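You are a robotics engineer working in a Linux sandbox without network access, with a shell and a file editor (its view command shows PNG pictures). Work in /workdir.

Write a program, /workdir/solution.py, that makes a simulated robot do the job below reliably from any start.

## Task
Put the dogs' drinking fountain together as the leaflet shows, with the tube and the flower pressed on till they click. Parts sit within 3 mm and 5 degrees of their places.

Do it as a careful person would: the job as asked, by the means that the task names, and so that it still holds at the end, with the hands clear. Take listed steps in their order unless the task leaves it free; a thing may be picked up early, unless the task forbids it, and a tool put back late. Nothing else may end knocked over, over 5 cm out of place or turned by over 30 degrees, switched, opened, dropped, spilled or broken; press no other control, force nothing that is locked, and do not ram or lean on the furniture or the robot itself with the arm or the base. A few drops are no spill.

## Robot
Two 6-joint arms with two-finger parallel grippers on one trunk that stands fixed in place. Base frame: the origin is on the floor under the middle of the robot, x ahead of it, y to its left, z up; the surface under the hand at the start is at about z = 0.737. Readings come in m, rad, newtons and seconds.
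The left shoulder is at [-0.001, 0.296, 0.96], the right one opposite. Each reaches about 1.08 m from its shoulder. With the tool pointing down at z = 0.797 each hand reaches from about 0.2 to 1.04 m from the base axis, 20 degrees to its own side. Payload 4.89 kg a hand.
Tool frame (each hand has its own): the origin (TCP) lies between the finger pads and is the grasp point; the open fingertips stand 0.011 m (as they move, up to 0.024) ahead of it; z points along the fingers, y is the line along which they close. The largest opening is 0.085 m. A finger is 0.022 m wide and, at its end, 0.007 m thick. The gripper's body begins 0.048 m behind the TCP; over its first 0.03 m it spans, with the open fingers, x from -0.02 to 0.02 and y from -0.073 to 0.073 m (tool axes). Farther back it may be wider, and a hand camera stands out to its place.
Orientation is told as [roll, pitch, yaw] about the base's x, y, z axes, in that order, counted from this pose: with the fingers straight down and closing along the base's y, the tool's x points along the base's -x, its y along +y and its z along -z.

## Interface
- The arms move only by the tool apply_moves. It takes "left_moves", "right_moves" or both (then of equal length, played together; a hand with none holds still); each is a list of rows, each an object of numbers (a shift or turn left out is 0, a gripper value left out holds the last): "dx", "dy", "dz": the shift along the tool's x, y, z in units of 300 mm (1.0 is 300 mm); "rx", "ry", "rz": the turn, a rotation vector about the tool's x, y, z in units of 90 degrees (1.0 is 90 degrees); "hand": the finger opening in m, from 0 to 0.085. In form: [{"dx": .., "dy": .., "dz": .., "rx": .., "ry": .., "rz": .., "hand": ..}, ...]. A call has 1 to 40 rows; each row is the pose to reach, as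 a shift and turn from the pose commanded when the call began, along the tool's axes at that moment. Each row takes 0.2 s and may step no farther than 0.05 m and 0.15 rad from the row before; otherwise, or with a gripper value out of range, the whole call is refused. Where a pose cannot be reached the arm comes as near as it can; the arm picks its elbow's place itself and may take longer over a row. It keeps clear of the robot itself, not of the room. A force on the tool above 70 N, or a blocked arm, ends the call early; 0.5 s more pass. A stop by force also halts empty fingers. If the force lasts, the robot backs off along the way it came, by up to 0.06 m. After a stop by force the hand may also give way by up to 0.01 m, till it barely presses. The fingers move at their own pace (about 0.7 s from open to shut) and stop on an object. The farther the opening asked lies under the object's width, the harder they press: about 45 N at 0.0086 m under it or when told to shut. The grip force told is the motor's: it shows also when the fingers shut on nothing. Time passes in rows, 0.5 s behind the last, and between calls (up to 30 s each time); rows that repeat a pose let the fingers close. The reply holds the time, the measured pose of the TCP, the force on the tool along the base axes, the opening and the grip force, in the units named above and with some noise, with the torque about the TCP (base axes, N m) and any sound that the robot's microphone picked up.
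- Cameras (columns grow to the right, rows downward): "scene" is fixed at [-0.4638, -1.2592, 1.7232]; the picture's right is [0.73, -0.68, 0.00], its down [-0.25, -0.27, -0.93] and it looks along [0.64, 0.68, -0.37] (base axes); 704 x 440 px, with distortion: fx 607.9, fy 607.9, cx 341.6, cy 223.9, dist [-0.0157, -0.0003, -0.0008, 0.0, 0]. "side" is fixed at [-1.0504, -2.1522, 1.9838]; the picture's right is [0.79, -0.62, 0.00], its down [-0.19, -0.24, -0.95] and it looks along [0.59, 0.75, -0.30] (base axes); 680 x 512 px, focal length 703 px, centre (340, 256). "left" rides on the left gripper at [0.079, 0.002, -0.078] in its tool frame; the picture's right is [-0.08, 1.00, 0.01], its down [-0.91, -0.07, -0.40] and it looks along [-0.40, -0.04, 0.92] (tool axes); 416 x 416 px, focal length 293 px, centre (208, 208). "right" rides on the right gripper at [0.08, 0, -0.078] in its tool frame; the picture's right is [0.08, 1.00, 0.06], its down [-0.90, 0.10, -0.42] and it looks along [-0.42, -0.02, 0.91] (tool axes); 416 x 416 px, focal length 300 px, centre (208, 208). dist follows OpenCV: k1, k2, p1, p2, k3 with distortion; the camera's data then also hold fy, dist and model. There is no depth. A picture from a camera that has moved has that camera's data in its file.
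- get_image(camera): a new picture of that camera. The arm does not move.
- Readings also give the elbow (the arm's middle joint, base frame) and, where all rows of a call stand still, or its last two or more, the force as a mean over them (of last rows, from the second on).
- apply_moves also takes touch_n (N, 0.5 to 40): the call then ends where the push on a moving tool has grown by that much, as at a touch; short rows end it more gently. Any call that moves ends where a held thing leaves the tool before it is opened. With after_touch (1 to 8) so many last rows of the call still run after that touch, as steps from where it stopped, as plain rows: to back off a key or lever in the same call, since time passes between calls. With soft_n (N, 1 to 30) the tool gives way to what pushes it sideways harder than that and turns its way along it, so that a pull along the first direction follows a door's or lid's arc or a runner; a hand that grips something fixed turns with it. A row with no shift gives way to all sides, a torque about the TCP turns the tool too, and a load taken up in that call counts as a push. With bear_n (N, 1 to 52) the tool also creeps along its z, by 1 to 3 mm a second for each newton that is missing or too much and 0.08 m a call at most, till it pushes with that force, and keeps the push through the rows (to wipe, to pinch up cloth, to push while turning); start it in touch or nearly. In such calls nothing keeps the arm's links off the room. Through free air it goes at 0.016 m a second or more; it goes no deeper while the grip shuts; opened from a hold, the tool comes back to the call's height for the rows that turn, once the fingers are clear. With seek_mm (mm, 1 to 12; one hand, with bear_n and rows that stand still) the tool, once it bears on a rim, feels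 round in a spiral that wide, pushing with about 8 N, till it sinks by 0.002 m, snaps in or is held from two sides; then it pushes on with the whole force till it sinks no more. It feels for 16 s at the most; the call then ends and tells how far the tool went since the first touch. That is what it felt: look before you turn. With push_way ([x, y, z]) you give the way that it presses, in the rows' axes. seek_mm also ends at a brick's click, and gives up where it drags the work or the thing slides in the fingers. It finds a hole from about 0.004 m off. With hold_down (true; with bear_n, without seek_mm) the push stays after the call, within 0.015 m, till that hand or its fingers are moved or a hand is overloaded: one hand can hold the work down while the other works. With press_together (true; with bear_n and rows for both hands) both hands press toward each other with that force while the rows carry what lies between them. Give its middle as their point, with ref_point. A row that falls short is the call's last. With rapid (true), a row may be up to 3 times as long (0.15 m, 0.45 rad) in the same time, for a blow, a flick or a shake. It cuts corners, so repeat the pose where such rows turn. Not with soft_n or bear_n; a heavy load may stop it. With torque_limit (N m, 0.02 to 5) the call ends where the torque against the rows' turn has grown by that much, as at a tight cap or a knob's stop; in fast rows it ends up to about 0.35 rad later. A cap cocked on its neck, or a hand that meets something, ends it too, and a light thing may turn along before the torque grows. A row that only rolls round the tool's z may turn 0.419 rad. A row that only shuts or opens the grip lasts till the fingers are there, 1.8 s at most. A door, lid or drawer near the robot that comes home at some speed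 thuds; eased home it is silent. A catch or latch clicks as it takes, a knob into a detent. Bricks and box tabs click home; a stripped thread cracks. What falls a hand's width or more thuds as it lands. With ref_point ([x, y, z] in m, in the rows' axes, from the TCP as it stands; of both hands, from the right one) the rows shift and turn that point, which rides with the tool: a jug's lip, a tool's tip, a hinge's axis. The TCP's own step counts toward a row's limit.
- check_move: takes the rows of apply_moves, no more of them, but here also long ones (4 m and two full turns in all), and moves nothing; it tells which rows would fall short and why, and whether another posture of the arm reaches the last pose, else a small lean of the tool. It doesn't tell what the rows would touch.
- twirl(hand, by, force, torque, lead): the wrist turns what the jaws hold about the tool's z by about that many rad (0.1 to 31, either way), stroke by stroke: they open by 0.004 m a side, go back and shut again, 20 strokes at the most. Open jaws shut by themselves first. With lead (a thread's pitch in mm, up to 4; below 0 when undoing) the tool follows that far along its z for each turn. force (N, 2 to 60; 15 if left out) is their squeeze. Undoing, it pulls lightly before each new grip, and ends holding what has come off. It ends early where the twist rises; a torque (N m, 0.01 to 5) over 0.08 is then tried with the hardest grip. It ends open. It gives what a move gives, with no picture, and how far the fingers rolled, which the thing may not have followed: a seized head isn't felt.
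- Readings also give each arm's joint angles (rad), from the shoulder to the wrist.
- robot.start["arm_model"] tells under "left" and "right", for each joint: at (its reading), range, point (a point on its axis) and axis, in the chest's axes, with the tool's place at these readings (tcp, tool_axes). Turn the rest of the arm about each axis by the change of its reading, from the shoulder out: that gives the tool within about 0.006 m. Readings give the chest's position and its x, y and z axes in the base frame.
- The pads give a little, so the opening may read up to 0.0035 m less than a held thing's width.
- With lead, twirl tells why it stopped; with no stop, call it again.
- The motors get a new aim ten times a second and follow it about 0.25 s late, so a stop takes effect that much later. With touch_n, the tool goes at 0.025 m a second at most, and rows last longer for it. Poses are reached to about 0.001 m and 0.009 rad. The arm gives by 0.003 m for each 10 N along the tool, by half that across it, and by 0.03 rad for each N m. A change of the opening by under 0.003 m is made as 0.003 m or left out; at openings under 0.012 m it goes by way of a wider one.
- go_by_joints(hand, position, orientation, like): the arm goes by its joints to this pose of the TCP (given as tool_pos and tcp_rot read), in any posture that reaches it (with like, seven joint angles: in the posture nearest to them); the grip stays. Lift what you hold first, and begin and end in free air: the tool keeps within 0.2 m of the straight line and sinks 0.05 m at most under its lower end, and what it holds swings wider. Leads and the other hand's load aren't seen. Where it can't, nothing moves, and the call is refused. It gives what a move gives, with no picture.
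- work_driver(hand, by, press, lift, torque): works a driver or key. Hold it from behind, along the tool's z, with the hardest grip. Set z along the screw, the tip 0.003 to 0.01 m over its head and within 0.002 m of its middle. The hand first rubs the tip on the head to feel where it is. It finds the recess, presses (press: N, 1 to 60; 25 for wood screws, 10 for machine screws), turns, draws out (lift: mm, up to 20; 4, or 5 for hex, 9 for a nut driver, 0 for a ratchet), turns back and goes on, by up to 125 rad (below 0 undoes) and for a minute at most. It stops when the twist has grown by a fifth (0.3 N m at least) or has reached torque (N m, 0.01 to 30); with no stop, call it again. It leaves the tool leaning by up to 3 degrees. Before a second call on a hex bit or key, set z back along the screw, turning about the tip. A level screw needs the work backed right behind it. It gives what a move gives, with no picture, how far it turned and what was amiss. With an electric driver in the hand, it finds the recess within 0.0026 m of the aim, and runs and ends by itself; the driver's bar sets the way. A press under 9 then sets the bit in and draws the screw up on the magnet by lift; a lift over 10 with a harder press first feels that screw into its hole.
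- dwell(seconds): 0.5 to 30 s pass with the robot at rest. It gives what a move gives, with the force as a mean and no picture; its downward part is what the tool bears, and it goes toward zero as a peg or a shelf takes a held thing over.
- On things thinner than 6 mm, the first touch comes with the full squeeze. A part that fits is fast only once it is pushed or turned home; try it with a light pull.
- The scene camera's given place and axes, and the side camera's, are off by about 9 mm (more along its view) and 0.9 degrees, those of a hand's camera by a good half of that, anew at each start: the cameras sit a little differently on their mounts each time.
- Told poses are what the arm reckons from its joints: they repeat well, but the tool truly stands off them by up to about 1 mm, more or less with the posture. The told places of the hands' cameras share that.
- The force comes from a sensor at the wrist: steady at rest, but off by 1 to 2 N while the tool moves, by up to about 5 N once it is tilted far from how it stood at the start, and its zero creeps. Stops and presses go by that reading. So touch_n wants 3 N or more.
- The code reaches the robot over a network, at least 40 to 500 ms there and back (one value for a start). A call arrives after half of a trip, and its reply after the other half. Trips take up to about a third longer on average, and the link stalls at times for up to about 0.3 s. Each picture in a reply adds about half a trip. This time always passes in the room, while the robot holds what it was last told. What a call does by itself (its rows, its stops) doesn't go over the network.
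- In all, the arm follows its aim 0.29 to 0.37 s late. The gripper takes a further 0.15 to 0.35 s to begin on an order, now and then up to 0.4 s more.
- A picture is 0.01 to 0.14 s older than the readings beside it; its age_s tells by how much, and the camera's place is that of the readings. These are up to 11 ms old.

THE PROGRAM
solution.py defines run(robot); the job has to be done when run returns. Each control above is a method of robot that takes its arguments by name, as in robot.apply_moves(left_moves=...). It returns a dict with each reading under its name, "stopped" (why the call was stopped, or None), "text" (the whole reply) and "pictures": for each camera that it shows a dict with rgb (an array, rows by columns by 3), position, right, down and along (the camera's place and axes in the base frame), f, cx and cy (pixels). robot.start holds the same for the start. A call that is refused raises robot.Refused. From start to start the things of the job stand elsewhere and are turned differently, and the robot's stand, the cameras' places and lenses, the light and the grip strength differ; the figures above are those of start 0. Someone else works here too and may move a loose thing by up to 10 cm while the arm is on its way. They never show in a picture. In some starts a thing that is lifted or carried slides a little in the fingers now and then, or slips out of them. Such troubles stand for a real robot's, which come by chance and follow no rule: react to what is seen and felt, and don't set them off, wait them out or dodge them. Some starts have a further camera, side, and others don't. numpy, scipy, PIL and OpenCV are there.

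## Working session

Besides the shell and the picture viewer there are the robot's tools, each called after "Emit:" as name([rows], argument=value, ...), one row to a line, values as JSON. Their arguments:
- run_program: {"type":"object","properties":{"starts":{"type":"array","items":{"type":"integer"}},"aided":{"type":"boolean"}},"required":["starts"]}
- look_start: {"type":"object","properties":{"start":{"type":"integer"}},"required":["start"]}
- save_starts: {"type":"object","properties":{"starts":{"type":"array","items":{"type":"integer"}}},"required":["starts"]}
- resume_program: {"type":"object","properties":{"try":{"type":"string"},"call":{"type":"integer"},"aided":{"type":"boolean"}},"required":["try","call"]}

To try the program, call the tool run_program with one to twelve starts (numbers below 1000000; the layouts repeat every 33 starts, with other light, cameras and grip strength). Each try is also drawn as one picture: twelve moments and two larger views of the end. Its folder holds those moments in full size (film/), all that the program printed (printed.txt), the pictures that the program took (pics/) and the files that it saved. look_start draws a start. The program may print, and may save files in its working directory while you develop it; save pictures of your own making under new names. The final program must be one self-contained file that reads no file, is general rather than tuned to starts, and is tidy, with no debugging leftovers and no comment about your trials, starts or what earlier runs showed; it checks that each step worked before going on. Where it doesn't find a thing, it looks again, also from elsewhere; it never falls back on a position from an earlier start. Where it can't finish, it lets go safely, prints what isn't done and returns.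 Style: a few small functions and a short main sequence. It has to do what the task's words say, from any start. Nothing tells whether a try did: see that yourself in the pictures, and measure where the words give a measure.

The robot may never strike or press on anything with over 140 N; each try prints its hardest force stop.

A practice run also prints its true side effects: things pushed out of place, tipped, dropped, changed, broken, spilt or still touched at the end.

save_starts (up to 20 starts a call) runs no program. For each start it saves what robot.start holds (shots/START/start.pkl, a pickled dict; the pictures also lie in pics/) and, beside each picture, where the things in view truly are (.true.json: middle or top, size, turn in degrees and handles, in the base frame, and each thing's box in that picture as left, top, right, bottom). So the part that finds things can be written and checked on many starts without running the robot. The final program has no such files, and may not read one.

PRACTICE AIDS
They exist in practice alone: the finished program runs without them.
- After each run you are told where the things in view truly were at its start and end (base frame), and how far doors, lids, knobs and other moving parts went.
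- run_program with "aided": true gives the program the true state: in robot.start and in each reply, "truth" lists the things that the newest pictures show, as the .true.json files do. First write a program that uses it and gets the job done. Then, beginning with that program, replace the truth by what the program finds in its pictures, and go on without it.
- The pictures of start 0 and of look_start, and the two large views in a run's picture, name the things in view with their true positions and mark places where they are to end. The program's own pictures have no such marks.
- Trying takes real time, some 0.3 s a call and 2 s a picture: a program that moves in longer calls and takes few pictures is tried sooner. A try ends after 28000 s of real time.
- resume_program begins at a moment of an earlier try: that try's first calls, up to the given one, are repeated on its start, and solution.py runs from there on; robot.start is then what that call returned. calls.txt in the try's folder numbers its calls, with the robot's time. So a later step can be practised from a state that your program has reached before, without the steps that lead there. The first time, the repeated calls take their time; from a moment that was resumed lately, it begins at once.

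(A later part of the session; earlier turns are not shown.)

```bash
cd /workdir/dev && wc -l p*.py && cat p1_vision.py
```

```text
  424 p1_vision.py
  153 p2_arm.py
  517 p3_task.py
   85 p9_debug.py
 1179 total
"""Puts the dogs' drinking fountain together in the order of its leaflet."""
from collections import namedtuple
from functools import cache
from itertools import product

import cv2
import numpy as np
from scipy.spatial.transform import Rotation

MM = 0.001
DEG = np.pi / 180
UP = np.array([0.0, 0.0, 1.0])
DOWN = np.diag([-1.0, 1.0, -1.0])
TABLE = 0.737       # rough height of the table top; the cameras measure it
BOARD = 8 * MM      # thickness of the boards that parts may stand on
ELBOW_ROOM = 0.47   # how far left of the basin a wrist is well clear of the wall
OVERSHOOT = 0.03    # how far past the fountain a wide part is held, so that the camera sees the basin's rim


# ---------------------------------------------------------------- parts

class Part:
    """A round part; lengths are given in mm and kept in m.

    rings: its shape as (inner radius, outer radius, bottom, top[, depth of petals]), upward from its foot
    hue, light: its colour's direction from grey in degrees, or else its range of log brightness against the table
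    sure: the support from the pictures at which there is no need to search on
    grip: the width to hold, its height, the lowest height for a fingertip, and how far under the width to close
    seat, entry: the height of its foot over the table when it is home, and where it first meets the fountain
    short: how far short of home it may stop and yet be on its way in
    mate: the part that it has to be centred on
    push: the opening of the fingers, and the height of their tips over its foot, to press it down
    """

    def __init__(self, name, rings, hue=None, light=(-9, 9), sure=0.66, grip=(0, 0, 0, 0), seat=0, entry=0, short=2,
                 mate=None, push=(0, 0), clicks=False):
        self.name, self.hue, self.light, self.sure, self.mate, self.clicks = name, hue, light, sure, mate, clicks
        self.rings = np.array([(*ring, 0)[:5] for ring in rings]) * MM
        self.body = max(self.rings, key=lambda ring: (ring[1] ** 2 - ring[0] ** 2) * (ring[3] - ring[2]))
        self.radius = (self.rings[:, 1] + self.rings[:, 4]).max()
        self.height, self.wide = self.rings[:, 3].max(), self.radius > 0.05
        self.steepest = 60 if self.wide else 90 if len(rings) == 1 else 180  # a plain ring has no upside
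        self.width, self.grip_height, self.grip_floor, self.squeeze = np.array(grip) * MM
        self.seat, self.entry, self.short, self.push_gap, self.push_height = np.array((seat, entry, short) + push) * MM
        self.pose, self.astray, self.clicked = None, False, False


BASIN = Part('basin', ((80.5, 84, 5.5, 79.6), (72, 80.5, 10, 46.6), (0, 72, 6, 10), (22.3, 29, 10, 14.3)), hue=132)
PUMP = Part('pump', ((0, 21.4, 0.8, 30), (0, 4.3, 32, 42.5)), light=(-9, -0.25), sure=0.58,
            grip=(43, 22, 11, 9), seat=6, entry=15, push=(22, 31))
FOAM = Part('foam sleeve', ((22.1, 28.9, 0.8, 23.5),), hue=-85,
            grip=(58, 15, 5, 4), seat=14.5, entry=38, short=14, mate=PUMP, push=(46, 24))
TUBE = Part('riser tube', ((0, 7.4, 0, 72), (0, 5.3, 0, 0), (0, 4.3, 72, 81)), light=(-1.3, 0.35), sure=0.48,
            grip=(15, 58, 30, 15), seat=38, entry=50, short=4, mate=PUMP, push=(0, 82), clicks=True)
HOLDER = Part('filter holder', ((74, 78, 0, 14), (13, 74, 0, 4), (8, 13, 4, 27.5)),
              grip=(26, 20, 7, 10), seat=46.6, entry=120, mate=TUBE, push=(60, 4))
CARTRIDGE = Part('cartridge', ((13.5, 28.9, 0.8, 17.3),), hue=-172,
                 grip=(58, 12, 4.5, 10), seat=50.6, entry=120, mate=HOLDER, push=(36, 18))
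DISH = Part('drinking dish', ((81.9, 85, 6.4, 13.5), (15, 81, 6.4, 9.7), (8, 15, 9.7, 31)),
            grip=(30, 24, 12.5, 11), seat=73.3, entry=120, mate=TUBE, push=(60, 10))
FLOWER = Part('flower', ((5, 12.5, 0, 15), (0, 24.6, 15, 22.6, 2.6), (0, 9.1, 22.6, 25.8), (0, 2.6, 27.5, 28)), hue=8,
              sure=0.6, grip=(53, 19, 5, 12), seat=110, entry=120, short=5, mate=DISH, push=(0, 28), clicks=True)
LEAFLET = (PUMP, FOAM, TUBE, HOLDER, CARTRIDGE, DISH, FLOWER)


class Trouble(Exception):
    """A step did not work out."""


# ---------------------------------------------------------------- geometry

def frame(position=(0, 0, 0), axes=np.eye(3)):
    pose = np.eye(4)
    pose[:3, :3], pose[:3, 3] = axes, position
    return pose


def turn(vector):
    return Rotation.from_rotvec(vector).as_matrix()


def nudged(pose, step):
    """The pose shifted and turned along its own axes."""
    return pose @ frame(step[:3], turn(step[3:]))


def between(pose, other):
    """The step that nudges the pose into the other."""
    local = np.linalg.inv(pose) @ other
    return np.r_[local[:3, 3], Rotation.from_matrix(local[:3, :3]).as_rotvec()]


def shifted(pose, shift):
    return frame(shift) @ pose


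def carried(pose, points):
    return points @ pose[:3, :3].T + pose[:3, 3]


def unit(vectors):
    return vectors / (np.linalg.norm(vectors, axis=-1, keepdims=True) + 1e-12)


def apart(one, other):
    """The level distance between two poses."""
    return np.linalg.norm(one[:2, 3] - other[:2, 3])


def tilt(pose):
    return np.arccos(pose[2, 2].clip(-1, 1))


def best(finds):
    """Of pairs of pose and score, the one with the highest score."""
    return max(finds, key=lambda find: find[1], default=(None, 0))


def circle(radius, height, angles, petals=0.0):
    radius = radius + petals * np.cos(6 * angles)
    return np.c_[radius * np.cos(angles), radius * np.sin(angles), np.full(len(angles), height)]


def hidden(points, eye, part, margin=-0.3 * MM):
    """Which points the part hides from the eye; all in the part's frame."""
    ray = eye - points + 1e-9
    nearest = -(points[:, :2] * ray[:, :2]).sum(1) / (ray[:, :2] ** 2).sum(1)
    result = np.zeros(len(points), bool)
    for inner, outer, bottom, top, petals in part.rings:
        faces = (np.array([[bottom - margin], [top + margin]]) - points[:, 2]) / ray[:, 2]
        enter, leave = np.sort(faces, axis=0).clip(0, 1)
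        x, y, _ = (points + np.array([enter, leave, nearest.clip(enter, leave)])[..., None] * ray).T
        radii = np.hypot(x, y) - petals * np.cos(6 * np.arctan2(y, x))
        result |= (leave > enter) & (radii.min(1) < outer + margin) & (radii.max(1) > inner - margin)
    return result


def outline(part, eye, spacing):
    """Points and tangents of the part's edges as the eye sees them; all in the part's frame."""
    rims, points, tangents = set(), [], []
    for inner, outer, bottom, top, petals in part.rings:
        rims |= {(radius, height, wave) for radius, wave in ((inner, 0), (outer, petals))
                 for height in (bottom, top) if radius}
        if not petals and np.hypot(*eye[:2]) > outer:
            flanks = np.arctan2(eye[1], eye[0]) + np.array([-1, 1]) * np.arccos(outer / np.hypot(*eye[:2]))
            for height in np.arange(bottom + spacing, top - spacing / 2, spacing):
                points.append(circle(outer, height, flanks))
                tangents.append([UP, UP])
    for radius, height, petals in sorted(rims):
        angles = np.linspace(0, 2 * np.pi, int(3 + 6 * radius / (1 + radius / 0.06) / spacing), endpoint=False)
        points.append(circle(radius, height, angles, petals))
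        tangents.append(unit(circle(radius, height, angles + 0.01, petals) - points[-1]))
    points, tangents = np.vstack(points), np.vstack(tangents)
    shown = ~hidden(points, eye, part)
    return points[shown], tangents[shown]


def skin(part):
    """Points on the outside of the part."""
    return np.vstack([circle(outer, height, np.arange(0, 2 * np.pi, np.pi / (4 + outer // 0.01)))
                      for _, outer, bottom, top, _ in part.rings
                      for height in np.linspace(bottom, top, 2 + int((top - bottom) / 0.015))])


def fingertip(gap):
    """How far the fingertips stand ahead of the TCP at this opening."""
    return np.sqrt(0.057 ** 2 - (gap / 2 - 0.005) ** 2) - 0.0325


# ---------------------------------------------------------------- seeing

def sample(image, pixels, border=0):
    maps = pixels.astype(np.float32).reshape(-1, pixels.shape[-2], 2)
    values = cv2.remap(image, maps, None, cv2.INTER_LINEAR, borderValue=border)
    return values.reshape(pixels.shape[:-1] + image.shape[2:])


def camera_pose(picture):
    axes = np.array([picture['right'], picture['down'], picture['along']]).T
    return frame(picture['position'], Rotation.from_matrix(axes).as_matrix())


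class View:
    """A hand camera's picture, with its edge directions and the pixels that the gripper leaves free."""

    def __init__(self, picture, mount, correction, gap):
        told = camera_pose(picture)
        self.told, self.camera = told, told @ correction
        self.focal, self.centre = picture['f'], np.array([picture['cx'], picture['cy']]) - 0.5
        self.image = cv2.GaussianBlur(np.asarray(picture['rgb'], np.float32), (0, 0), 0.8)
        dx, dy = (0.7 * cv2.Scharr(np.sqrt(self.image + 3), -1, i, 1 - i) for i in (1, 0))
        xx, yy, xy = (dx * dx).sum(2), (dy * dy).sum(2), (dx * dy).sum(2)
        self.noise = float(np.sqrt(np.percentile(xx + yy, 40)) + 0.3)
        self.edges = np.dstack([xx - yy, 2 * xy]) / (xx + yy + (2.5 * self.noise) ** 2)[..., None]
        self.free = np.zeros(xx.shape, np.float32)
        self.free[4:-4, 4:-4] = 1
        self.tool, self.likeness = told @ np.linalg.inv(mount), cache(self.likeness)
        self.blank_gripper(self.tool, gap)

    def blank_gripper(self, tool, gap):
        tip, pad = fingertip(gap), gap / 2 - MM
        sections = [(0.012, pad, pad + 0.013, tip + MM), (0.014, pad, pad + 0.023, tip - 0.036),
                    (0.019, pad, pad + 0.034, tip - 0.048), (0.02, 0.006, 0.07, -0.06)]
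        for side, pair in product((-1, 1), zip(sections, sections[1:])):
            self.blank(carried(tool, np.array([(x, side * y, z) for half, near, far, z in pair
                                               for x in (-half, half) for y in (near, far)])))
        self.blank(carried(tool, np.array(list(product((-0.021, 0.021), (-0.05, 0.05), (-0.046, -0.06))))))

    def blank(self, points):
        cv2.fillConvexPoly(self.free, cv2.convexHull(self.project(points).round().astype(np.int32)), 0)

    def project(self, points, camera=None):
        camera = self.camera if camera is None else camera
        local = (points - camera[:3, 3]) @ camera[:3, :3]
        return local[..., :2] / local[..., 2:].clip(0.005) * self.focal + self.centre

    def contour(self, part, pose, others=(), spacing=2.5 * MM):
        """The part's visible edge points in its own frame, with their normals in the picture."""
        eye = self.camera[:3, 3]
        points, tangents = outline(part, carried(np.linalg.inv(pose), eye), spacing)
        for other in others:
            into = np.linalg.inv(other.pose)
            shown = ~hidden(carried(into @ pose, points), carried(into, eye), other, MM)
            points, tangents = points[shown], tangents[shown]
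        along = self.project(carried(pose, points + tangents * 1e-4)) - self.project(carried(pose, points))
        return points, unit(along[:, ::-1] * (1, -1))

    def agreement(self, points, normals):
        """The summed fit of the picture's edges to these, and the number of them in sight."""
        if not len(normals):
            return np.zeros((2,) + points.shape[:-2])
        pixels = self.project(points)
        wanted = np.c_[normals[:, 0] ** 2 - normals[:, 1] ** 2, 2 * normals[:, 0] * normals[:, 1]]
        free = sample(self.free, pixels)
        return np.array([((sample(self.edges, pixels) * wanted).sum(-1) * free).sum(-1), free.sum(-1)])

    def likeness(self, part):
        """Which pixels have the part's colour, taking the table for grey."""
        logs = np.log(self.image + 4)
        light = logs.mean(2)
        tint = logs - light[..., None]
        red, green, blue = np.moveaxis(tint - np.median(tint[self.free > 0], axis=0), 2, 0)
        colour = red - green + 1j * (blue - (red + green) / 2)
        light -= np.median(light[self.free > 0])
        if part.hue is None:
            return np.float32((abs(colour) < 0.25) & (light > part.light[0]) & (light < part.light[1]))
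        return np.float32((abs(colour) > 0.18) & (abs(np.angle(colour / np.exp(1j * part.hue * DEG))) < 35 * DEG))

    def trace(self, part, pose, others, reach):
        """Pairs the part's edge points with the nearest strong edges within reach pixels."""
        points, normals = self.contour(part, pose, others)
        if not len(points):
            return points, normals, normals, np.zeros(0)
        pixels = self.project(carried(pose, points))
        steps = np.arange(-reach - 1, reach + 1.01, 0.2)
        lines = pixels[:, None] + steps[:, None] * normals[:, None]
        colours = sum(sample(self.image, lines + k * normals[:, None, ::-1] * (1, -1)) for k in (-1.5, 0, 1.5)) / 3
        slope, steps = np.linalg.norm(colours[:, 8:] - colours[:, :-8], axis=2) / 1.6, steps[5:-5]
        peaks = slope[:, 1:-1] * (slope[:, 1:-1] >= np.maximum(slope[:, 2:], slope[:, :-2]))
        strength = peaks ** 2 / (peaks ** 2 + (3 * self.noise) ** 2)
        best = (strength * np.exp(-(steps / reach) ** 2)).argmax(1)
        pixels = pixels + steps[best, None] * normals
        return points, normals, pixels, strength[np.arange(len(best)), best] * (sample(self.free, pixels) > 0.99)


def support(views, part, pose, others=(), shifts=np.zeros((1, 3)), spacing=2.5 * MM):
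    """How well the pictures bear out the part at this pose, from 0 to 1, for each of the shifts."""
    total = 0
    for view in views:
        points, normals = view.contour(part, pose, others, spacing)
        total = total + view.agreement(carried(pose, points) + shifts[:, None], normals)
    return total[0] / (total[1] + 0.05 / spacing)


def grid(reach, step, heights=(0,)):
    line = np.arange(-reach, reach + step / 2, step)
    return np.array(list(product(line, line, heights)))


def robust_step(misfit, weights, drift, slack, scale):
    """A Gauss-Newton step that shrinks the misfit (px) and keeps drift + step within about slack."""
    errors = misfit(np.zeros(len(slack)))
    jacobian = np.array([(misfit(1e-6 * way) - errors) / 1e-6 for way in np.eye(len(slack))]).T
    step = np.zeros(len(slack))
    for _ in range(6):
        weighted = jacobian.T * 0.1 * weights / (1 + ((errors + jacobian @ step) / scale) ** 2)
        step = -np.linalg.solve(weighted @ jacobian + np.diag(slack ** -2.0), weighted @ errors + drift / slack ** 2)
    return step


def refine(views, part, pose, slack, others=(), reaches=(4, 3, 2, 1.5)):
    """Fits the pose to the pictures' edges; slack is its freedom along and about its own axes."""
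    drift = np.zeros(6)
    for reach in reaches:
        traces = [view.trace(part, pose, others, reach) for view in views]

        def misfit(step):
            return np.concatenate([((view.project(carried(nudged(pose, step), points)) - pixels) * normals).sum(1)
                                   for view, (points, normals, pixels, _) in zip(views, traces)])

        step = robust_step(misfit, np.concatenate([trace[3] for trace in traces]), drift, np.array(slack), reach / 4)
        pose, drift = nudged(pose, step), drift + step
    return pose


def freedom(sideways, height, tilt=0.0, spin=0.0):
    """Slack for refine, from mm and degrees."""
    return np.array([sideways * MM] * 2 + [height * MM] + [tilt * DEG] * 2 + [spin * DEG]) + 1e-6


def spins(part, pose):
    return [nudged(pose, (0, 0, 0, 0, 0, spin * DEG)) for spin in (range(0, 60, 10) if part is FLOWER else (0,))]


def match(views, part, poses, shifts, slack, others=(), tries=3):
    """The part's best pose near any of the poses under any of the shifts, and its support."""
    scores = np.array([support(views, part, pose, others, shifts, 4 * MM) for pose in poses])
    fits = [refine(views, part, shifted(poses[i], shifts[j]), slack, others)
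            for i, j in zip(*np.unravel_index(np.argsort(-scores, None)[:tries], scores.shape))]
    return best((pose, support(views, part, pose, others)[0]) for pose in fits)


def settle(views, part, pose, others):
    """Like match, for a part that may lie askew, or the other way round, and is only roughly at this pose."""
    ends = [pose] + [nudged(pose, (0, 0, part.body[2:4].sum(), np.pi, 0, 0))] * (part.steepest > 90)
    shifts = grid(0.002, 0.002, (-0.002, 0, 0.002))
    pose, _ = best(match(views, part, spins(part, end), shifts, freedom(5, 5, 8, 20), others, 1) for end in ends)
    return match(views, part, spins(part, pose), shifts, freedom(5, 5, 8, 20), others, 2)


def body_points(part):
    """A few points inside the part's body."""
    inner, outer, bottom, top, _ = part.body
    points = circle(0.4 * inner + 0.6 * outer, 0, np.arange(10) * 2.4)
    points[:, 2] = np.linspace(bottom, top, 12)[1:-1]
    return points


def colour_share(views, part, pose, shifts=np.zeros((1, 3))):
    """The share of the part's body that shows its colour if it is at this pose, for each of the shifts."""
    like = seen = 0
    for view in views:
        pixels = view.project(carried(pose, body_points(part)) + shifts[:, None])
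        free = sample(view.free, pixels, 1)
        like, seen = like + (sample(view.likeness(part), pixels) * free).sum(1), seen + free.sum(1)
    return like / (seen + 1.5)


def search(views, part, middle, reach, heights, others=(), play=0.3):
    """The likeliest upright pose of the part near middle, and its support; play is the heights' doubt in mm."""
    tile, finds = grid(0.045, 0.003, heights), []
    for corner in middle + grid(np.ceil(reach / 0.09 - 0.5) * 0.09, 0.09):
        near = np.linalg.norm(corner + tile - middle, axis=1) < reach
        shifts = tile[near & (colour_share(views, part, frame(corner), tile) > 0.6)]
        if len(shifts):
            scores = support(views, part, frame(corner), others, shifts, 7 * MM)
            finds.append((frame(corner + shifts[scores.argmax()]), scores.max()))
    return best(match(views, part, spins(part, pose), grid(0.003, 0.0015), freedom(5, play, 0, 20), others, 1)
                for pose, _ in sorted(finds, key=lambda find: -find[1])[:8])


def relief(spots, parts):
    """The height of the table, or of the upright parts on it, at the spots."""
    heights = spots[:, 2]
    for part in parts:
        radii = np.linalg.norm(spots[:, :2] - part.pose[:2, 3], axis=1)
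        for inner, outer, _, top, _ in part.rings:
            heights = np.maximum(heights, (part.pose[2, 3] + top) * ((radii > inner - MM) & (radii < outer + MM)))
    return np.float32(heights)


def landings(part, spots, step, others):
    """For attitudes all round: the part's pose, and the shifts that rest it on what lies at each spot of a grid."""
    ground = relief(spots, others).reshape(round(len(spots) ** 0.5), -1).T.copy()
    for slope in np.arange(0, part.steepest + 1, 10 if part.wide else 15) * DEG:
        for heading in np.linspace(0, 2 * np.pi, int(1.01 + 35 * np.sin(slope)), endpoint=False):
            axes = turn(heading * UP) @ turn((0, slope, 0))
            pose = frame(-axes[:, 2] * part.height / 2, axes)
            points = carried(pose, skin(part))
            heights = (sample(ground, (spots[:, None] - spots[0] + points)[..., :2] / step) - points[:, 2]).max(1)
            for level in spots[0, 2] + np.array([0, BOARD]):
                yield pose, np.c_[spots[:, :2], np.maximum(heights, level - points[:, 2].min())]


def hunt(views, part, middle, reach, others):
    """Poses near middle, with their support and the best first, of a part that may have fallen any way up."""
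    step = 2 * MM + reach / 100
    spots = middle + grid(reach, step)
    scores, poses, finds = np.zeros(len(spots)), np.zeros((len(spots), 4, 4)), []
    for pose, shifts in landings(part, spots, step, others):
        likely = np.flatnonzero(colour_share(views, part, pose, shifts) > 0.4)
        if len(likely):
            new = support(views, part, shifted(pose, middle), (), shifts[likely] - middle, 7 * MM)
            better = likely[new > scores[likely]]
            scores[likely] = np.maximum(scores[likely], new)
            poses[better] = pose
            poses[better, :3, 3] += shifts[better]
    while len(finds) < 40 and scores.max() > 0.05:
        top = scores.argmax()
        pose, score = settle(views, part, poses[top], others)
        finds.append((pose, score * (colour_share(views, part, pose)[0] > 0.35)))
        scores[np.linalg.norm(spots - spots[top], axis=1) < 2.3 * step] = 0
    return sorted(finds, key=lambda find: -find[1])


def solve_mount(views, sightings, guess, doubt):
    """The camera's true place on its bracket, and the basin's pose, from its sightings in the views."""
    prior = state = np.r_[np.zeros(6), guess[:3, 3]]
    slack = np.r_[[0.01] * 3, [0.02] * 3, [doubt] * 3]
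    for reach in (2, 3, 2, 1.5):
        traces = [view.trace(BASIN, pose, (), reach) for view, pose in zip(views, sightings)]

        def misfit(step):
            new = state + step
            return np.concatenate([((view.project(points + new[6:], nudged(view.told, new[:6])) - pixels)
                                    * normals).sum(1) for view, (points, normals, pixels, _) in zip(views, traces)])

        for scale in (10, reach / 4):
            state = state + robust_step(misfit, np.concatenate([trace[3] for trace in traces]),
                                        state - prior, slack, scale)
        sightings = [frame(state[6:])] * len(views)
        for view in views:
            view.camera = nudged(view.told, state[:6])
    return nudged(np.eye(4), state[:6]), frame(state[6:])
```

```bash
cd /workdir/dev && cat p2_arm.py
```

```text
# ---------------------------------------------------------------- arms

def leaning(heading, lean):
    """Tool axes with the camera facing the heading and the fingers tipped that way by lean."""
    return turn(heading * UP) @ turn((0, -lean, 0)) @ DOWN


def raised(pose, height):
    """The pose lifted to at least this height."""
    return shifted(pose, max(0, height - pose[2, 3]) * UP)


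class Arm:
    """One arm with its gripper and camera; aim is the commanded pose, pose the measured one."""

    def __init__(self, robot, side):
        self.robot, self.side, self.sign = robot, side, 1 if side == 'left' else -1
        self.shoulder = np.add(robot.start['arm_model'][side]['point'][0], robot.start['chest position'])
        self.clicks = 0
        self.read(robot.start)
        self.aim, self.correction = self.pose, np.eye(4)
        self.mount = np.linalg.inv(self.pose) @ camera_pose(robot.start['pictures'].get(side) or self.picture())

    def read(self, reply):
        self.pose = frame(reply[f'{self.side}_tool_pos'],
                          Rotation.from_euler('xyz', reply[f'{self.side}_tcp_rot']).as_matrix() @ DOWN)
        self.gap, self.stopped = reply[f'{self.side}_finger_gap'], reply['stopped'] or ''
        self.clicks += any(sound in str(reply.get('heard')) for sound in ('snap', 'click'))

    def picture(self):
        return self.robot.get_image(camera=self.side)['pictures'][self.side]

    def look(self):
        return View(self.picture(), self.mount, self.correction, self.gap)

    def rows(self, poses, step):
        """Rows for apply_moves that lead from the commanded pose straight through the poses."""
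        rows = []
        for begin, end in zip((self.aim,) + poses, poses):
            way = between(begin, end)
            count = int(max(np.linalg.norm(way[:3]) / step, np.linalg.norm(way[3:]) / 0.13)) + 1
            for share in np.arange(1, count + 1) / count:
                values = between(self.aim, nudged(begin, share * way)) / np.repeat((0.3, 90 * DEG), 3)
                rows.append(dict(zip(('dx', 'dy', 'dz', 'rx', 'ry', 'rz'), values.tolist())))
        return rows

    def play(self, rows, **options):
        try:
            self.read(self.robot.apply_moves(**{f'{self.side}_moves': rows}, **options))
        except self.robot.Refused as refusal:
            raise Trouble(f'a move was refused: {refusal}') from None

    def move(self, *poses, gap=None, step=0.04):
        """Moves through free air; raises Trouble if the arm is stopped or falls short."""
        rows, before = self.rows(poses, step), self.gap
        if len(rows) > 40 and len(poses) > 1:
            self.move(*poses[:-1], gap=gap, step=step)
            return self.move(poses[-1], step=step)
        self.play(rows if gap is None else [dict(row, hand=float(gap)) for row in rows])
        miss = between(poses[-1], self.pose)
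        if self.stopped or np.linalg.norm(miss[:3]) > 8 * MM:
            self.aim = self.pose
            if 'left the tool' in self.stopped and self.gap > before - 3 * MM:  # a soft thing may only have shifted
                return self.move(*poses, gap=gap, step=step)
            raise Trouble(self.stopped or f'the {self.side} arm fell short')
        close = np.linalg.norm(miss[:3]) < 1.5 * MM and np.linalg.norm(miss[3:]) < 0.8 * DEG
        self.aim = nudged(poses[-1], 0.25 * miss) if close else self.pose

    def feel(self, pose, newtons, step=3 * MM):
        """Moves toward the pose until the push has grown by so many newtons or what is held gives way."""
        begin, way = self.aim[:3, 3], unit(pose[:3, 3] - self.aim[:3, 3])
        self.play(self.rows((pose,), max(step, (pose[:3, 3] - begin) @ way / 39)), touch_n=newtons)
        if self.stopped and not any(reason in self.stopped for reason in ('as was asked', 'left the tool')):
            self.aim = self.pose
            raise Trouble(self.stopped)
        self.aim = frame(begin + way * ((self.pose[:3, 3] - begin) @ way), pose[:3, :3]) if self.stopped else pose

    def set_gap(self, gap):
        for _ in range(3):
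            self.play([{'hand': float(np.clip(gap, 0, 0.085))}])
            if not self.stopped:
                return
            self.aim = self.pose

    def holds(self, part):
        return abs(self.gap - part.width) < 7.5 * MM

    def bearing(self, point):
        """The heading of the arm's plane when its wrist is over the point."""
        x, y, _ = point - self.shoulder
        return np.arctan2(y, x) + self.sign * np.arcsin(min(1, 0.134 / np.hypot(x, y)))

    def wrist(self, pose):
        """The places of the three wrist joints at this pose, from the hand inward."""
        last = pose[:3, 3] - 0.242 * pose[:3, 2]
        heading = self.bearing(last)
        across = np.array([-np.sin(heading), np.cos(heading), 0])
        middle = last - 0.1 * unit(np.cross(pose[:3, 2], across))
        return np.array([last, middle, middle + self.sign * 0.134 * across])

    def posture(self, pose):
        """The distance from shoulder to wrist and the roll of the last joint at this pose."""
        last, middle, inner = self.wrist(pose)
        x, y, _ = (last - middle) @ pose[:3, :3]
        return np.linalg.norm(inner - self.shoulder), np.arctan2(y, -x)

    def way_to(self, end):
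        """The poses that lead to the end pose without rolling the wrist through its stop."""
        middle = (self.aim[:3, 3] + end[:3, 3]) / 2
        if abs(self.posture(self.aim)[1] - self.posture(end)[1]) < 2.9:
            return [end]
        return [frame(middle, leaning(self.bearing(middle), 0)), end]

    def reaches(self, *poses):
        return all(0.29 < stretch < 0.803 and abs(roll) < 2.7 for stretch, roll in map(self.posture, poses))


def gripper_points(gap):
    """Points on the outside of fingers, gripper, camera and wrist, in the tool frame."""
    tip, pad = fingertip(gap), gap / 2
    corners = [(0.011, pad, tip), (0.011, pad + 0.008, tip), (0.008, pad + 0.013, tip - 0.008),
               (0.012, pad + 0.019, tip - 0.026), (0.016, pad + 0.028, tip - 0.042),
               (0.02, 0.06 + 0.3 * pad, -0.055), (0.04, 0.045, -0.08), (0.06, 0.06, -0.2)]
    points = [(x * i, y * j, z) for x, y, z in corners for i in (-1, 0, 1) for j in (-1, 1)]
    camera = [(x, y, -0.042 - 0.43 * x) for x in np.linspace(0.04, 0.1, 11) for y in np.linspace(-0.025, 0.025, 5)]
    return np.array(points + camera)


def clearance(points, parts):
    """The least distance of the points from the parts, taken to be solid down to the table."""
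    least = 0.02
    for part in parts:
        x, y, z = carried(np.linalg.inv(part.pose), points).T
        inner, outer, bottom, top, petals = part.rings.T[..., None]
        radial = np.maximum(inner - np.hypot(x, y), np.hypot(x, y) - outer - petals)
        axial = z - top if tilt(part.pose) < 20 * DEG else np.maximum(z - top, bottom - z)
        least = min(least, np.maximum(radial, axial).min())
    return least


def hold(part, lean, depth):
    """The tool's pose in the part's frame when it grips with this lean, its tips at most depth past the grip."""
    if abs(lean) < 50 * DEG:
        depth = min(depth, (part.grip_height - part.grip_floor - 0.011 * abs(np.sin(lean))) / np.cos(lean))
    axes = leaning(0, lean)
    return frame(part.grip_height * UP - axes[:, 2] * (fingertip(part.width) - depth), axes)


def backed(pose, distance):
    """The tool pose drawn back along the fingers."""
    return shifted(pose, -distance * pose[:3, 2])
```

```bash
cd /workdir/dev && sed -n 1,330p p3_task.py
```

```text
# ---------------------------------------------------------------- the bench

def facing():
    """The basin's pose, turned so that its x points away from the robot."""
    return frame(BASIN.pose[:3, 3], turn(np.arctan2(BASIN.pose[1, 3], BASIN.pose[0, 3]) * UP))


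def places():
    """Points on the table, beside and before the basin, around which to look for parts."""
    return carried(facing(), np.array([(-0.02, 0.26, 0), (0.08, -0.29, 0), (-0.15, -0.27, 0), (-0.15, 0.1, 0)]))


def leftward(arm, pose):
    """How far left of the basin, where the wall is, the wrist comes at this pose."""
    return carried(np.linalg.inv(facing()), arm.wrist(pose))[:, 1].max()


def viewpoint(bench, arm, target, distance, swing, lean):
    """A pose, as near to this distance, swing and lean (in degrees) as may be, that aims the camera at the target."""
    options = np.array(list(product(range(swing - 90, swing + 91, 15), range(-20, 46, 5), (0, 0.04, 0.08))))
    for swing, lean, extra in options[np.argsort(abs(options - (swing, lean, 0)) @ (3, 1, 600))]:
        axes = leaning(arm.bearing(target) + swing * DEG, lean * DEG)
        pose = frame(target - axes @ (arm.mount[:3, 3] + (distance + extra) * arm.mount[:3, 2]), axes)
        if arm.reaches(pose) and leftward(arm, pose) < ELBOW_ROOM and room(bench, arm, None, pose, 0.085) > 0.015:
            return pose
    raise Trouble(f'the {arm.side} hand cannot look at {target.round(2)}')


class Bench:
    """Both arms and what is known of the things on the table."""

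    def __init__(self, robot):
        self.left, self.right = self.arms = Arm(robot, 'left'), Arm(robot, 'right')
        self.table, self.wall = TABLE, ELBOW_ROOM + 0.1
        self.fitted, self.tried = [BASIN], []
        for part in (BASIN,) + LEAFLET:
            part.pose, part.astray, part.clicked = None, False, False

    def others(self, part):
        return [other for other in (BASIN,) + LEAFLET if other is not part and other.pose is not None]

    def nearest(self, pose):
        """The arms, the one nearer to the pose first."""
        return sorted(self.arms, key=lambda arm: np.linalg.norm(pose[:3, 3] - arm.shoulder))

    def park(self, arm):
        """Draws the hand back toward its shoulder, out of the other's way and off the wall."""
        way = unit((BASIN.pose[:3, 3] - arm.shoulder) * (1, 1, 0))
        spot = arm.shoulder + 0.34 * turn((arm is self.right) * -45 * DEG * UP) @ way + 0.08 * UP
        if np.linalg.norm(arm.pose[:3, 3] - spot) > 0.02:
            arm.move(self.overhead(arm, arm.aim), frame(spot, leaning(arm.bearing(spot), 0)))

    def overhead(self, arm, pose):
        """The pose lifted clear of all things, and drawn in where that is out of reach."""
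        pose = raised(pose, self.table + 0.19)
        excess = max(0, arm.posture(pose)[0] - 0.808)
        return shifted(pose, 1.1 * excess * unit((arm.shoulder - pose[:3, 3]) * (1, 1, 0)))

    def travel(self, arm, pose, gap=0.085):
        """Takes the empty hand over all things to the pose."""
        self.park(self.left if arm is self.right else self.right)
        if arm.aim[2, 3] < self.table + 0.15:
            arm.move(self.overhead(arm, arm.aim))
        arm.move(self.overhead(arm, arm.aim), *arm.way_to(self.overhead(arm, pose)), pose, gap=gap)

    def let_go(self, arm):
        """Eases off, opens the fingers a little and lifts the hand clear."""
        if arm.aim[2, 3] < arm.pose[2, 3] - MM:
            arm.move(raised(arm.aim, arm.pose[2, 3]))
        arm.set_gap(arm.gap + 12 * MM)
        arm.move(self.overhead(arm, shifted(arm.aim, 0.04 * UP)), step=0.025)

    def view(self, arm, target, distance, swing=0, lean=0):
        self.travel(arm, viewpoint(self, arm, target, distance, swing, lean))
        return arm.look()

    def views(self, target, distance, swings):
        """Pictures of the target by the nearer hand from several sides, given in degrees."""
        arm = self.nearest(frame(target))[0]
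        return [self.view(arm, target, distance, swing, 15 * bool(swing)) for swing in swings]

    def fountain(self):
        """The fitted parts as one shape."""
        shape = Part('fountain', np.vstack([part.rings + part.seat * np.array([0, 0, 1, 1, 0])
                                            for part in self.fitted]) / MM, hue=BASIN.hue)
        shape.pose = BASIN.pose
        return shape


def find_basin(bench):
    """Turns the hand cameras over the table from where they are until one sees the basin."""
    for heading, arm in product((25, 0, 50, -25), (bench.right, bench.left)):
        arm.move(frame(arm.aim[:3, 3], leaning(-arm.sign * heading * DEG, 20 * DEG)))
        views = [arm.look()]
        eye, along = views[0].camera[:3, 3], views[0].camera[:3, 2]
        middle = eye + along * (TABLE - eye[2]) / along[2]
        pose, score = search(views, BASIN, middle, 0.45, np.arange(-0.03, 0.031, 0.01), play=10)
        if score > 0.5:
            BASIN.pose = pose
            return
    raise Trouble('the basin was not found')


def calibrate(bench):
    """Views the basin from several sides to find each camera's true mounting and the table's height."""
    find_basin(bench)
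    for arm, doubt in zip(bench.nearest(BASIN.pose), (1.0, 0.5 * MM)):
        views, sightings = [], []
        for swing, lean in ((0, 35), (60, 20), (30, 0), (-30, 0), (-60, 20)):
            view = bench.view(arm, BASIN.pose[:3, 3] + 0.05 * UP, 0.28, swing, lean)
            pose, score = search([view], BASIN, BASIN.pose[:3, 3], 0.135, np.arange(-0.02, 0.021, 0.008), play=10)
            if score > 0.45:
                views.append(view)
                sightings.append(refine([view], BASIN, pose, freedom(10, 10, 2)))
        steady = [i for i, pose in enumerate(sightings) if apart(pose, sightings[-1]) < 0.035]
        if len(steady) < 4:
            raise Trouble('the basin did not stay in sight')
        views, sightings = [views[i] for i in steady], [sightings[i] for i in steady]
        correction, pose = solve_mount(views, sightings, BASIN.pose, doubt)
        if min(support([view], BASIN, pose)[0] for view in views) < 0.55:
            raise Trouble('the basin moved while it was measured')
        arm.correction = correction
        if doubt > 0.1:
            BASIN.pose, bench.table = pose, pose[2, 3]
    return True


def survey(bench):
    """Looks over the table and notes where the loose parts stand."""
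    scores = {part: 0.7 * part.sure for part in LEAFLET}
    for middle in places():
        views = bench.views(middle, 0.4, (-25, 25))
        finds = [(part, *search(views, part, middle, 0.24, (0, BOARD), [BASIN])) for part in LEAFLET]
        for part, pose, score in sorted(finds, key=lambda find: -find[2]):
            if score > scores[part] and all(apart(pose, other.pose) > other.radius for other in bench.others(part)):
                part.pose, scores[part] = pose, score
        if all(scores[part] > part.sure for part in LEAFLET):
            break
    return True


def guesses(bench, part, middles):
    """Points where distant views, around one middle after the other, seem to show the part."""
    others = bench.others(part)
    for middle in middles:
        views = bench.views(middle, 0.36, (-45, 0, 45))
        for finds in (lambda: [search(views, part, middle, 0.22, (0, BOARD), others)],
                      lambda: hunt(views, part, middle, 0.18, others)[:5]):
            yield from (carried(pose, part.height / 2 * UP) for pose, score in finds() if score > 0.7 * part.sure)


def relocate(bench, part):
    """Searches for a part that was moved or has fallen, beginning where it was last, and looks closely at it."""
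    last = [] if part.pose is None else [np.r_[part.pose[:2, 3], bench.table]]
    tried, finds, others, part.pose = [], [], bench.others(part), None
    for guess in guesses(bench, part, [*last, BASIN.pose[:3, 3], *places()]):
        if all(np.linalg.norm(guess - old) > 0.02 for old in tried):
            tried.append(guess)
            views, under = bench.views(guess, 0.17 + 1.3 * part.radius, (-60, 0, 60)), np.r_[guess[:2], bench.table]
            pose, score = search(views, part, under, 0.03, (0, BOARD), others)
            finds += [(pose, score + 0.05)] + hunt(views, part, under, 0.03, others)
            if best(finds)[1] > part.sure:
                break
    if best(finds)[1] < 0.7 * part.sure:
        raise Trouble(f'the {part.name} was not found')
    part.pose, part.astray = best(finds)[0], False


def sight(bench, views, part):
    """Updates a loose part's pose from views on the way to it."""
    levels, others = bench.table - part.pose[2, 3] + np.array([0, BOARD]), bench.others(part)
    if tilt(part.pose) < DEG and abs(levels).min() < 3 * MM:
        pose, score = match(views, part, spins(part, part.pose), grid(0.012, 0.0015, levels), freedom(5, 0.1, 0, 20),
                            others)
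    else:
        pose, score = match(views, part, [part.pose], grid(0.003, 0.001), freedom(0.5, 0.5, 0.5, 2), others)
    if score < 0.6 * part.sure:
        raise Trouble(f'the {part.name} is not where it was')
    part.pose = pose


def sight_fountain(bench, view, cover=(), doubt=0.0):
    """Updates the fountain's pose from a view in which parts may cover it, if it is off by more than doubt."""
    shape = bench.fountain()
    pose, score = match([view], shape, [shape.pose], grid(0.009, 0.0015), freedom(5, 0.02), cover)
    if score < 0.3:
        pose, score = match([view], shape, [shape.pose], grid(0.12, 0.003), freedom(5, 0.02), cover)
        if score < 0.45:
            raise Trouble('the basin is not where it was')
    if apart(pose, shape.pose) > doubt:
        for part in bench.fitted:
            part.pose = frame((*pose[:2, 3], bench.table + part.seat))


def sight_seat(bench, view, part):
    """Where the part's foot has to go: on the axis of its mate, as this view shows it."""
    sight_fountain(bench, view, [part])
    centre = BASIN.pose
    if part.mate:
        centre = refine([view], part.mate, part.mate.pose, freedom(1, 0.02), bench.others(part.mate), (2.5, 2, 1.5))
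    return np.r_[centre[:2, 3], bench.table + part.seat]


def squashed(arm, part):
    """How the grip flattens the part, in the part's frame."""
    return np.diag([1, min(1, (arm.gap + MM) / part.width) if part is FOAM else 1, 1, 1])


def check_grip(bench, arm, view, part, grip):
    """The held part's pose in the tool frame, measured anew since it may have slid in the fingers."""
    pose, flat, pivot = view.tool @ grip, squashed(arm, part), frame(part.grip_height * UP)
    spin = 5 * (part is FLOWER)
    swung = [pose @ nudged(pivot, (0, 0, 0, 0, angle * DEG, 0)) @ np.linalg.inv(pivot) @ flat
             for angle in range(-24, 25, 3)]
    slid, score = match([view], part, swung, grid(0.018, 0.001) @ pose[:3, [0, 2, 1]].T, freedom(2, 2, 3, spin),
                        bench.fitted, 10)
    still = match([view], part, [pose @ flat], np.zeros((1, 3)), freedom(0.2, 0.2, 0.2, spin), bench.fitted)
    pose, score = best([still, (slid, score - 0.07 - 0.3 * tilt(np.linalg.inv(pose) @ slid))])
    if not arm.holds(part) or score < 0.2 or part.hue and colour_share([view], part, pose)[0] < 0.3:
        raise Trouble(f'the {part.name} has slipped')
    part.pose = pose @ np.linalg.inv(flat)
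    part.pose[:3, :3] = Rotation.from_matrix(part.pose[:3, :3]).as_matrix()
    return np.linalg.inv(view.tool) @ part.pose


def seated(bench, part):
    """Looks at the part on the fountain and tells whether it is home."""
    arm = min(bench.arms, key=lambda arm: apart(arm.pose, BASIN.pose))
    view = bench.view(arm, BASIN.pose[:3, 3] + (part.seat + part.height) * UP, 0.24)
    if part is not DISH:
        sight_fountain(bench, view, [part])
    poses, others = spins(part, shifted(BASIN.pose, part.seat * UP)), bench.others(part)
    home, score = match([view], part, poses, grid(0.001, 0.001), freedom(1, 0.5, 1, 20), others)
    proud, rival = match([view], part, poses, grid(0.004, 0.002, np.arange(0.004, 0.04, 0.003)),
                         freedom(3, 3, 3, 20), others)
    part.pose = home if score > 0.8 * rival else proud
    return max(score, rival) > 0.65 * part.sure and near_seat(part, 2.5 * MM, 4 * DEG)


def near_seat(part, height, angle):
    """Whether the part is on the fountain's axis, and no higher over its seat and no more tilted than this."""
    over = part.pose[2, 3] - BASIN.pose[2, 3] - part.seat
    return apart(part.pose, BASIN.pose) < 3 * MM and over < height and tilt(part.pose) < angle


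# ---------------------------------------------------------------- planning

# The arm takes the part at the pose start, with the fingers opened to gap and the tool at grasp in the part's frame.
Route = namedtuple('Route', 'cost arm gap grasp start goal')


def cheapest(options):
    return min((option for option in options if option), key=lambda option: option[0], default=None)


def room(bench, arm, part, tool, gap):
    """How far the hand and wrist stay from the table and from the things other than the part."""
    wrist = arm.wrist(tool)
    if wrist[0, 0] > max(tool[0, 3] + 0.06, BASIN.pose[0, 3] + 0.08) or leftward(arm, tool) > bench.wall:
        return 0.0  # the leaflet and the wall are there
    points = np.vstack([carried(tool, gripper_points(gap)), wrist - 0.09 * UP])
    return min(clearance(points, bench.others(part)), 2 * (points[:, 2].min() - bench.table))


def stances(bench, arm, part, pose, gap, grasp, beyond):
    """Costs and poses, spun about the part's axis, of the ways to have the part in this grasp at this pose."""
    for spin in range(0, 360, 60 if part is FLOWER else 15):
        spun = nudged(pose, (0, 0, 0, 0, 0, spin * DEG))
        tool = spun @ grasp
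        slant = 180 - tilt(tool) / DEG
        above = shifted(tool, (carry_height(bench, part, pose) - pose[2, 3]) * UP)
        if slant < 72 and arm.reaches(tool, backed(tool, 0.1), above, shifted(above, beyond * spun[:3, 0])):
            spare = min(room(bench, arm, part, backed(tool, distance), gap) for distance in (0, 0.02, 0.04))
            repeats = sum(1 + (abs(tool[:3, 1] @ old[:3, 1]) > 0.8)
                          for who, what, old in bench.tried if (who, what) == (arm, part) and apart(tool, old) < 0.02)
            if spare > 1.5 * MM:
                roll = abs(arm.posture(tool)[1]) / DEG
                cramp = 3 * max(0, 8 - spare / MM) + 0.6 * max(0, leftward(arm, tool) - ELBOW_ROOM) / MM
                yield slant ** 2 / 30 + roll / 6 + cramp + 13 * repeats, spun


def plan(bench, part, goal, leans, beyond=0.0):
    """The cheapest route that brings the part to the goal pose, with a deep and wide grip if there is one."""
    for depth, margin in np.array(((16, 18), (8, 12), (4, 8), (0, 8), (-3, 8))) * MM:
        routes, gap = [], part.width + margin
        for arm, lean in product(bench.arms, leans):
            grasp = hold(part, lean * DEG, depth)
            start = cheapest(stances(bench, arm, part, part.pose, gap, grasp, 0))
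            end = start and cheapest(stances(bench, arm, part, goal, gap, grasp, beyond))
            if end:
                cost = start[0] + end[0] + 50 * np.linalg.norm(part.pose[:3, 3] - arm.shoulder) - depth / MM
                routes.append(Route(cost, arm, gap, grasp, start[1], end[1]))
        if routes:
            return cheapest(routes)


def choose_route(bench, part):
    """A route to the seat or, where that is awkward, to a free spot from which the part is easier to take."""
    upright = tilt(part.pose) < 10 * DEG
    direct = plan(bench, part, shifted(BASIN.pose, part.seat * UP), range(0 if upright else -20, 26, 5),
                  OVERSHOOT * part.wide)
    leans = range(0, 41, 5) if upright else range(-40, 41, 10) if part.wide else range(-150, 151, 15)
    spot = free_spot(bench, part)
    for slope, heading in [(0, 0)] + list(product(() if upright or part.wide else (55, 80, 90), (0, 90, -90))):
        goal = frame(spot, turn(heading * DEG * UP) @ turn((0, -slope * DEG, 0)))
        relay = plan(bench, part, shifted(goal, (spot[2] - carried(goal, skin(part))[:, 2].min()) * UP), leans)
        if direct or relay:
            route = cheapest([direct, relay and relay._replace(cost=relay.cost + 35)])
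            return route, route is direct
    raise Trouble(f'the {part.name} cannot be reached')


def carry_height(bench, part, pose):
    """The height for the part's foot at which it clears all things, tilted as at this pose."""
    sag = part.radius * np.sin(tilt(pose)) + part.height * max(0, -pose[2, 2])
    return max(bench.table + (0.135 if TUBE in bench.fitted else 0.11) + sag, pose[2, 3])


def free_spot(bench, part):
    """A clear place on the table before the basin, which both hands reach."""
    def space(spot):
        return min([0.045] + [apart(frame(spot), other.pose) - other.radius - max(part.radius, part.height)
                              for other in bench.others(part) if other not in bench.fitted])

    return max(BASIN.pose[:3, 3] + circle(0.185, 0, (180 + np.array([0, -15, 15, -30, 30, -45, 45])) * DEG), key=space)


# ---------------------------------------------------------------- handling
```

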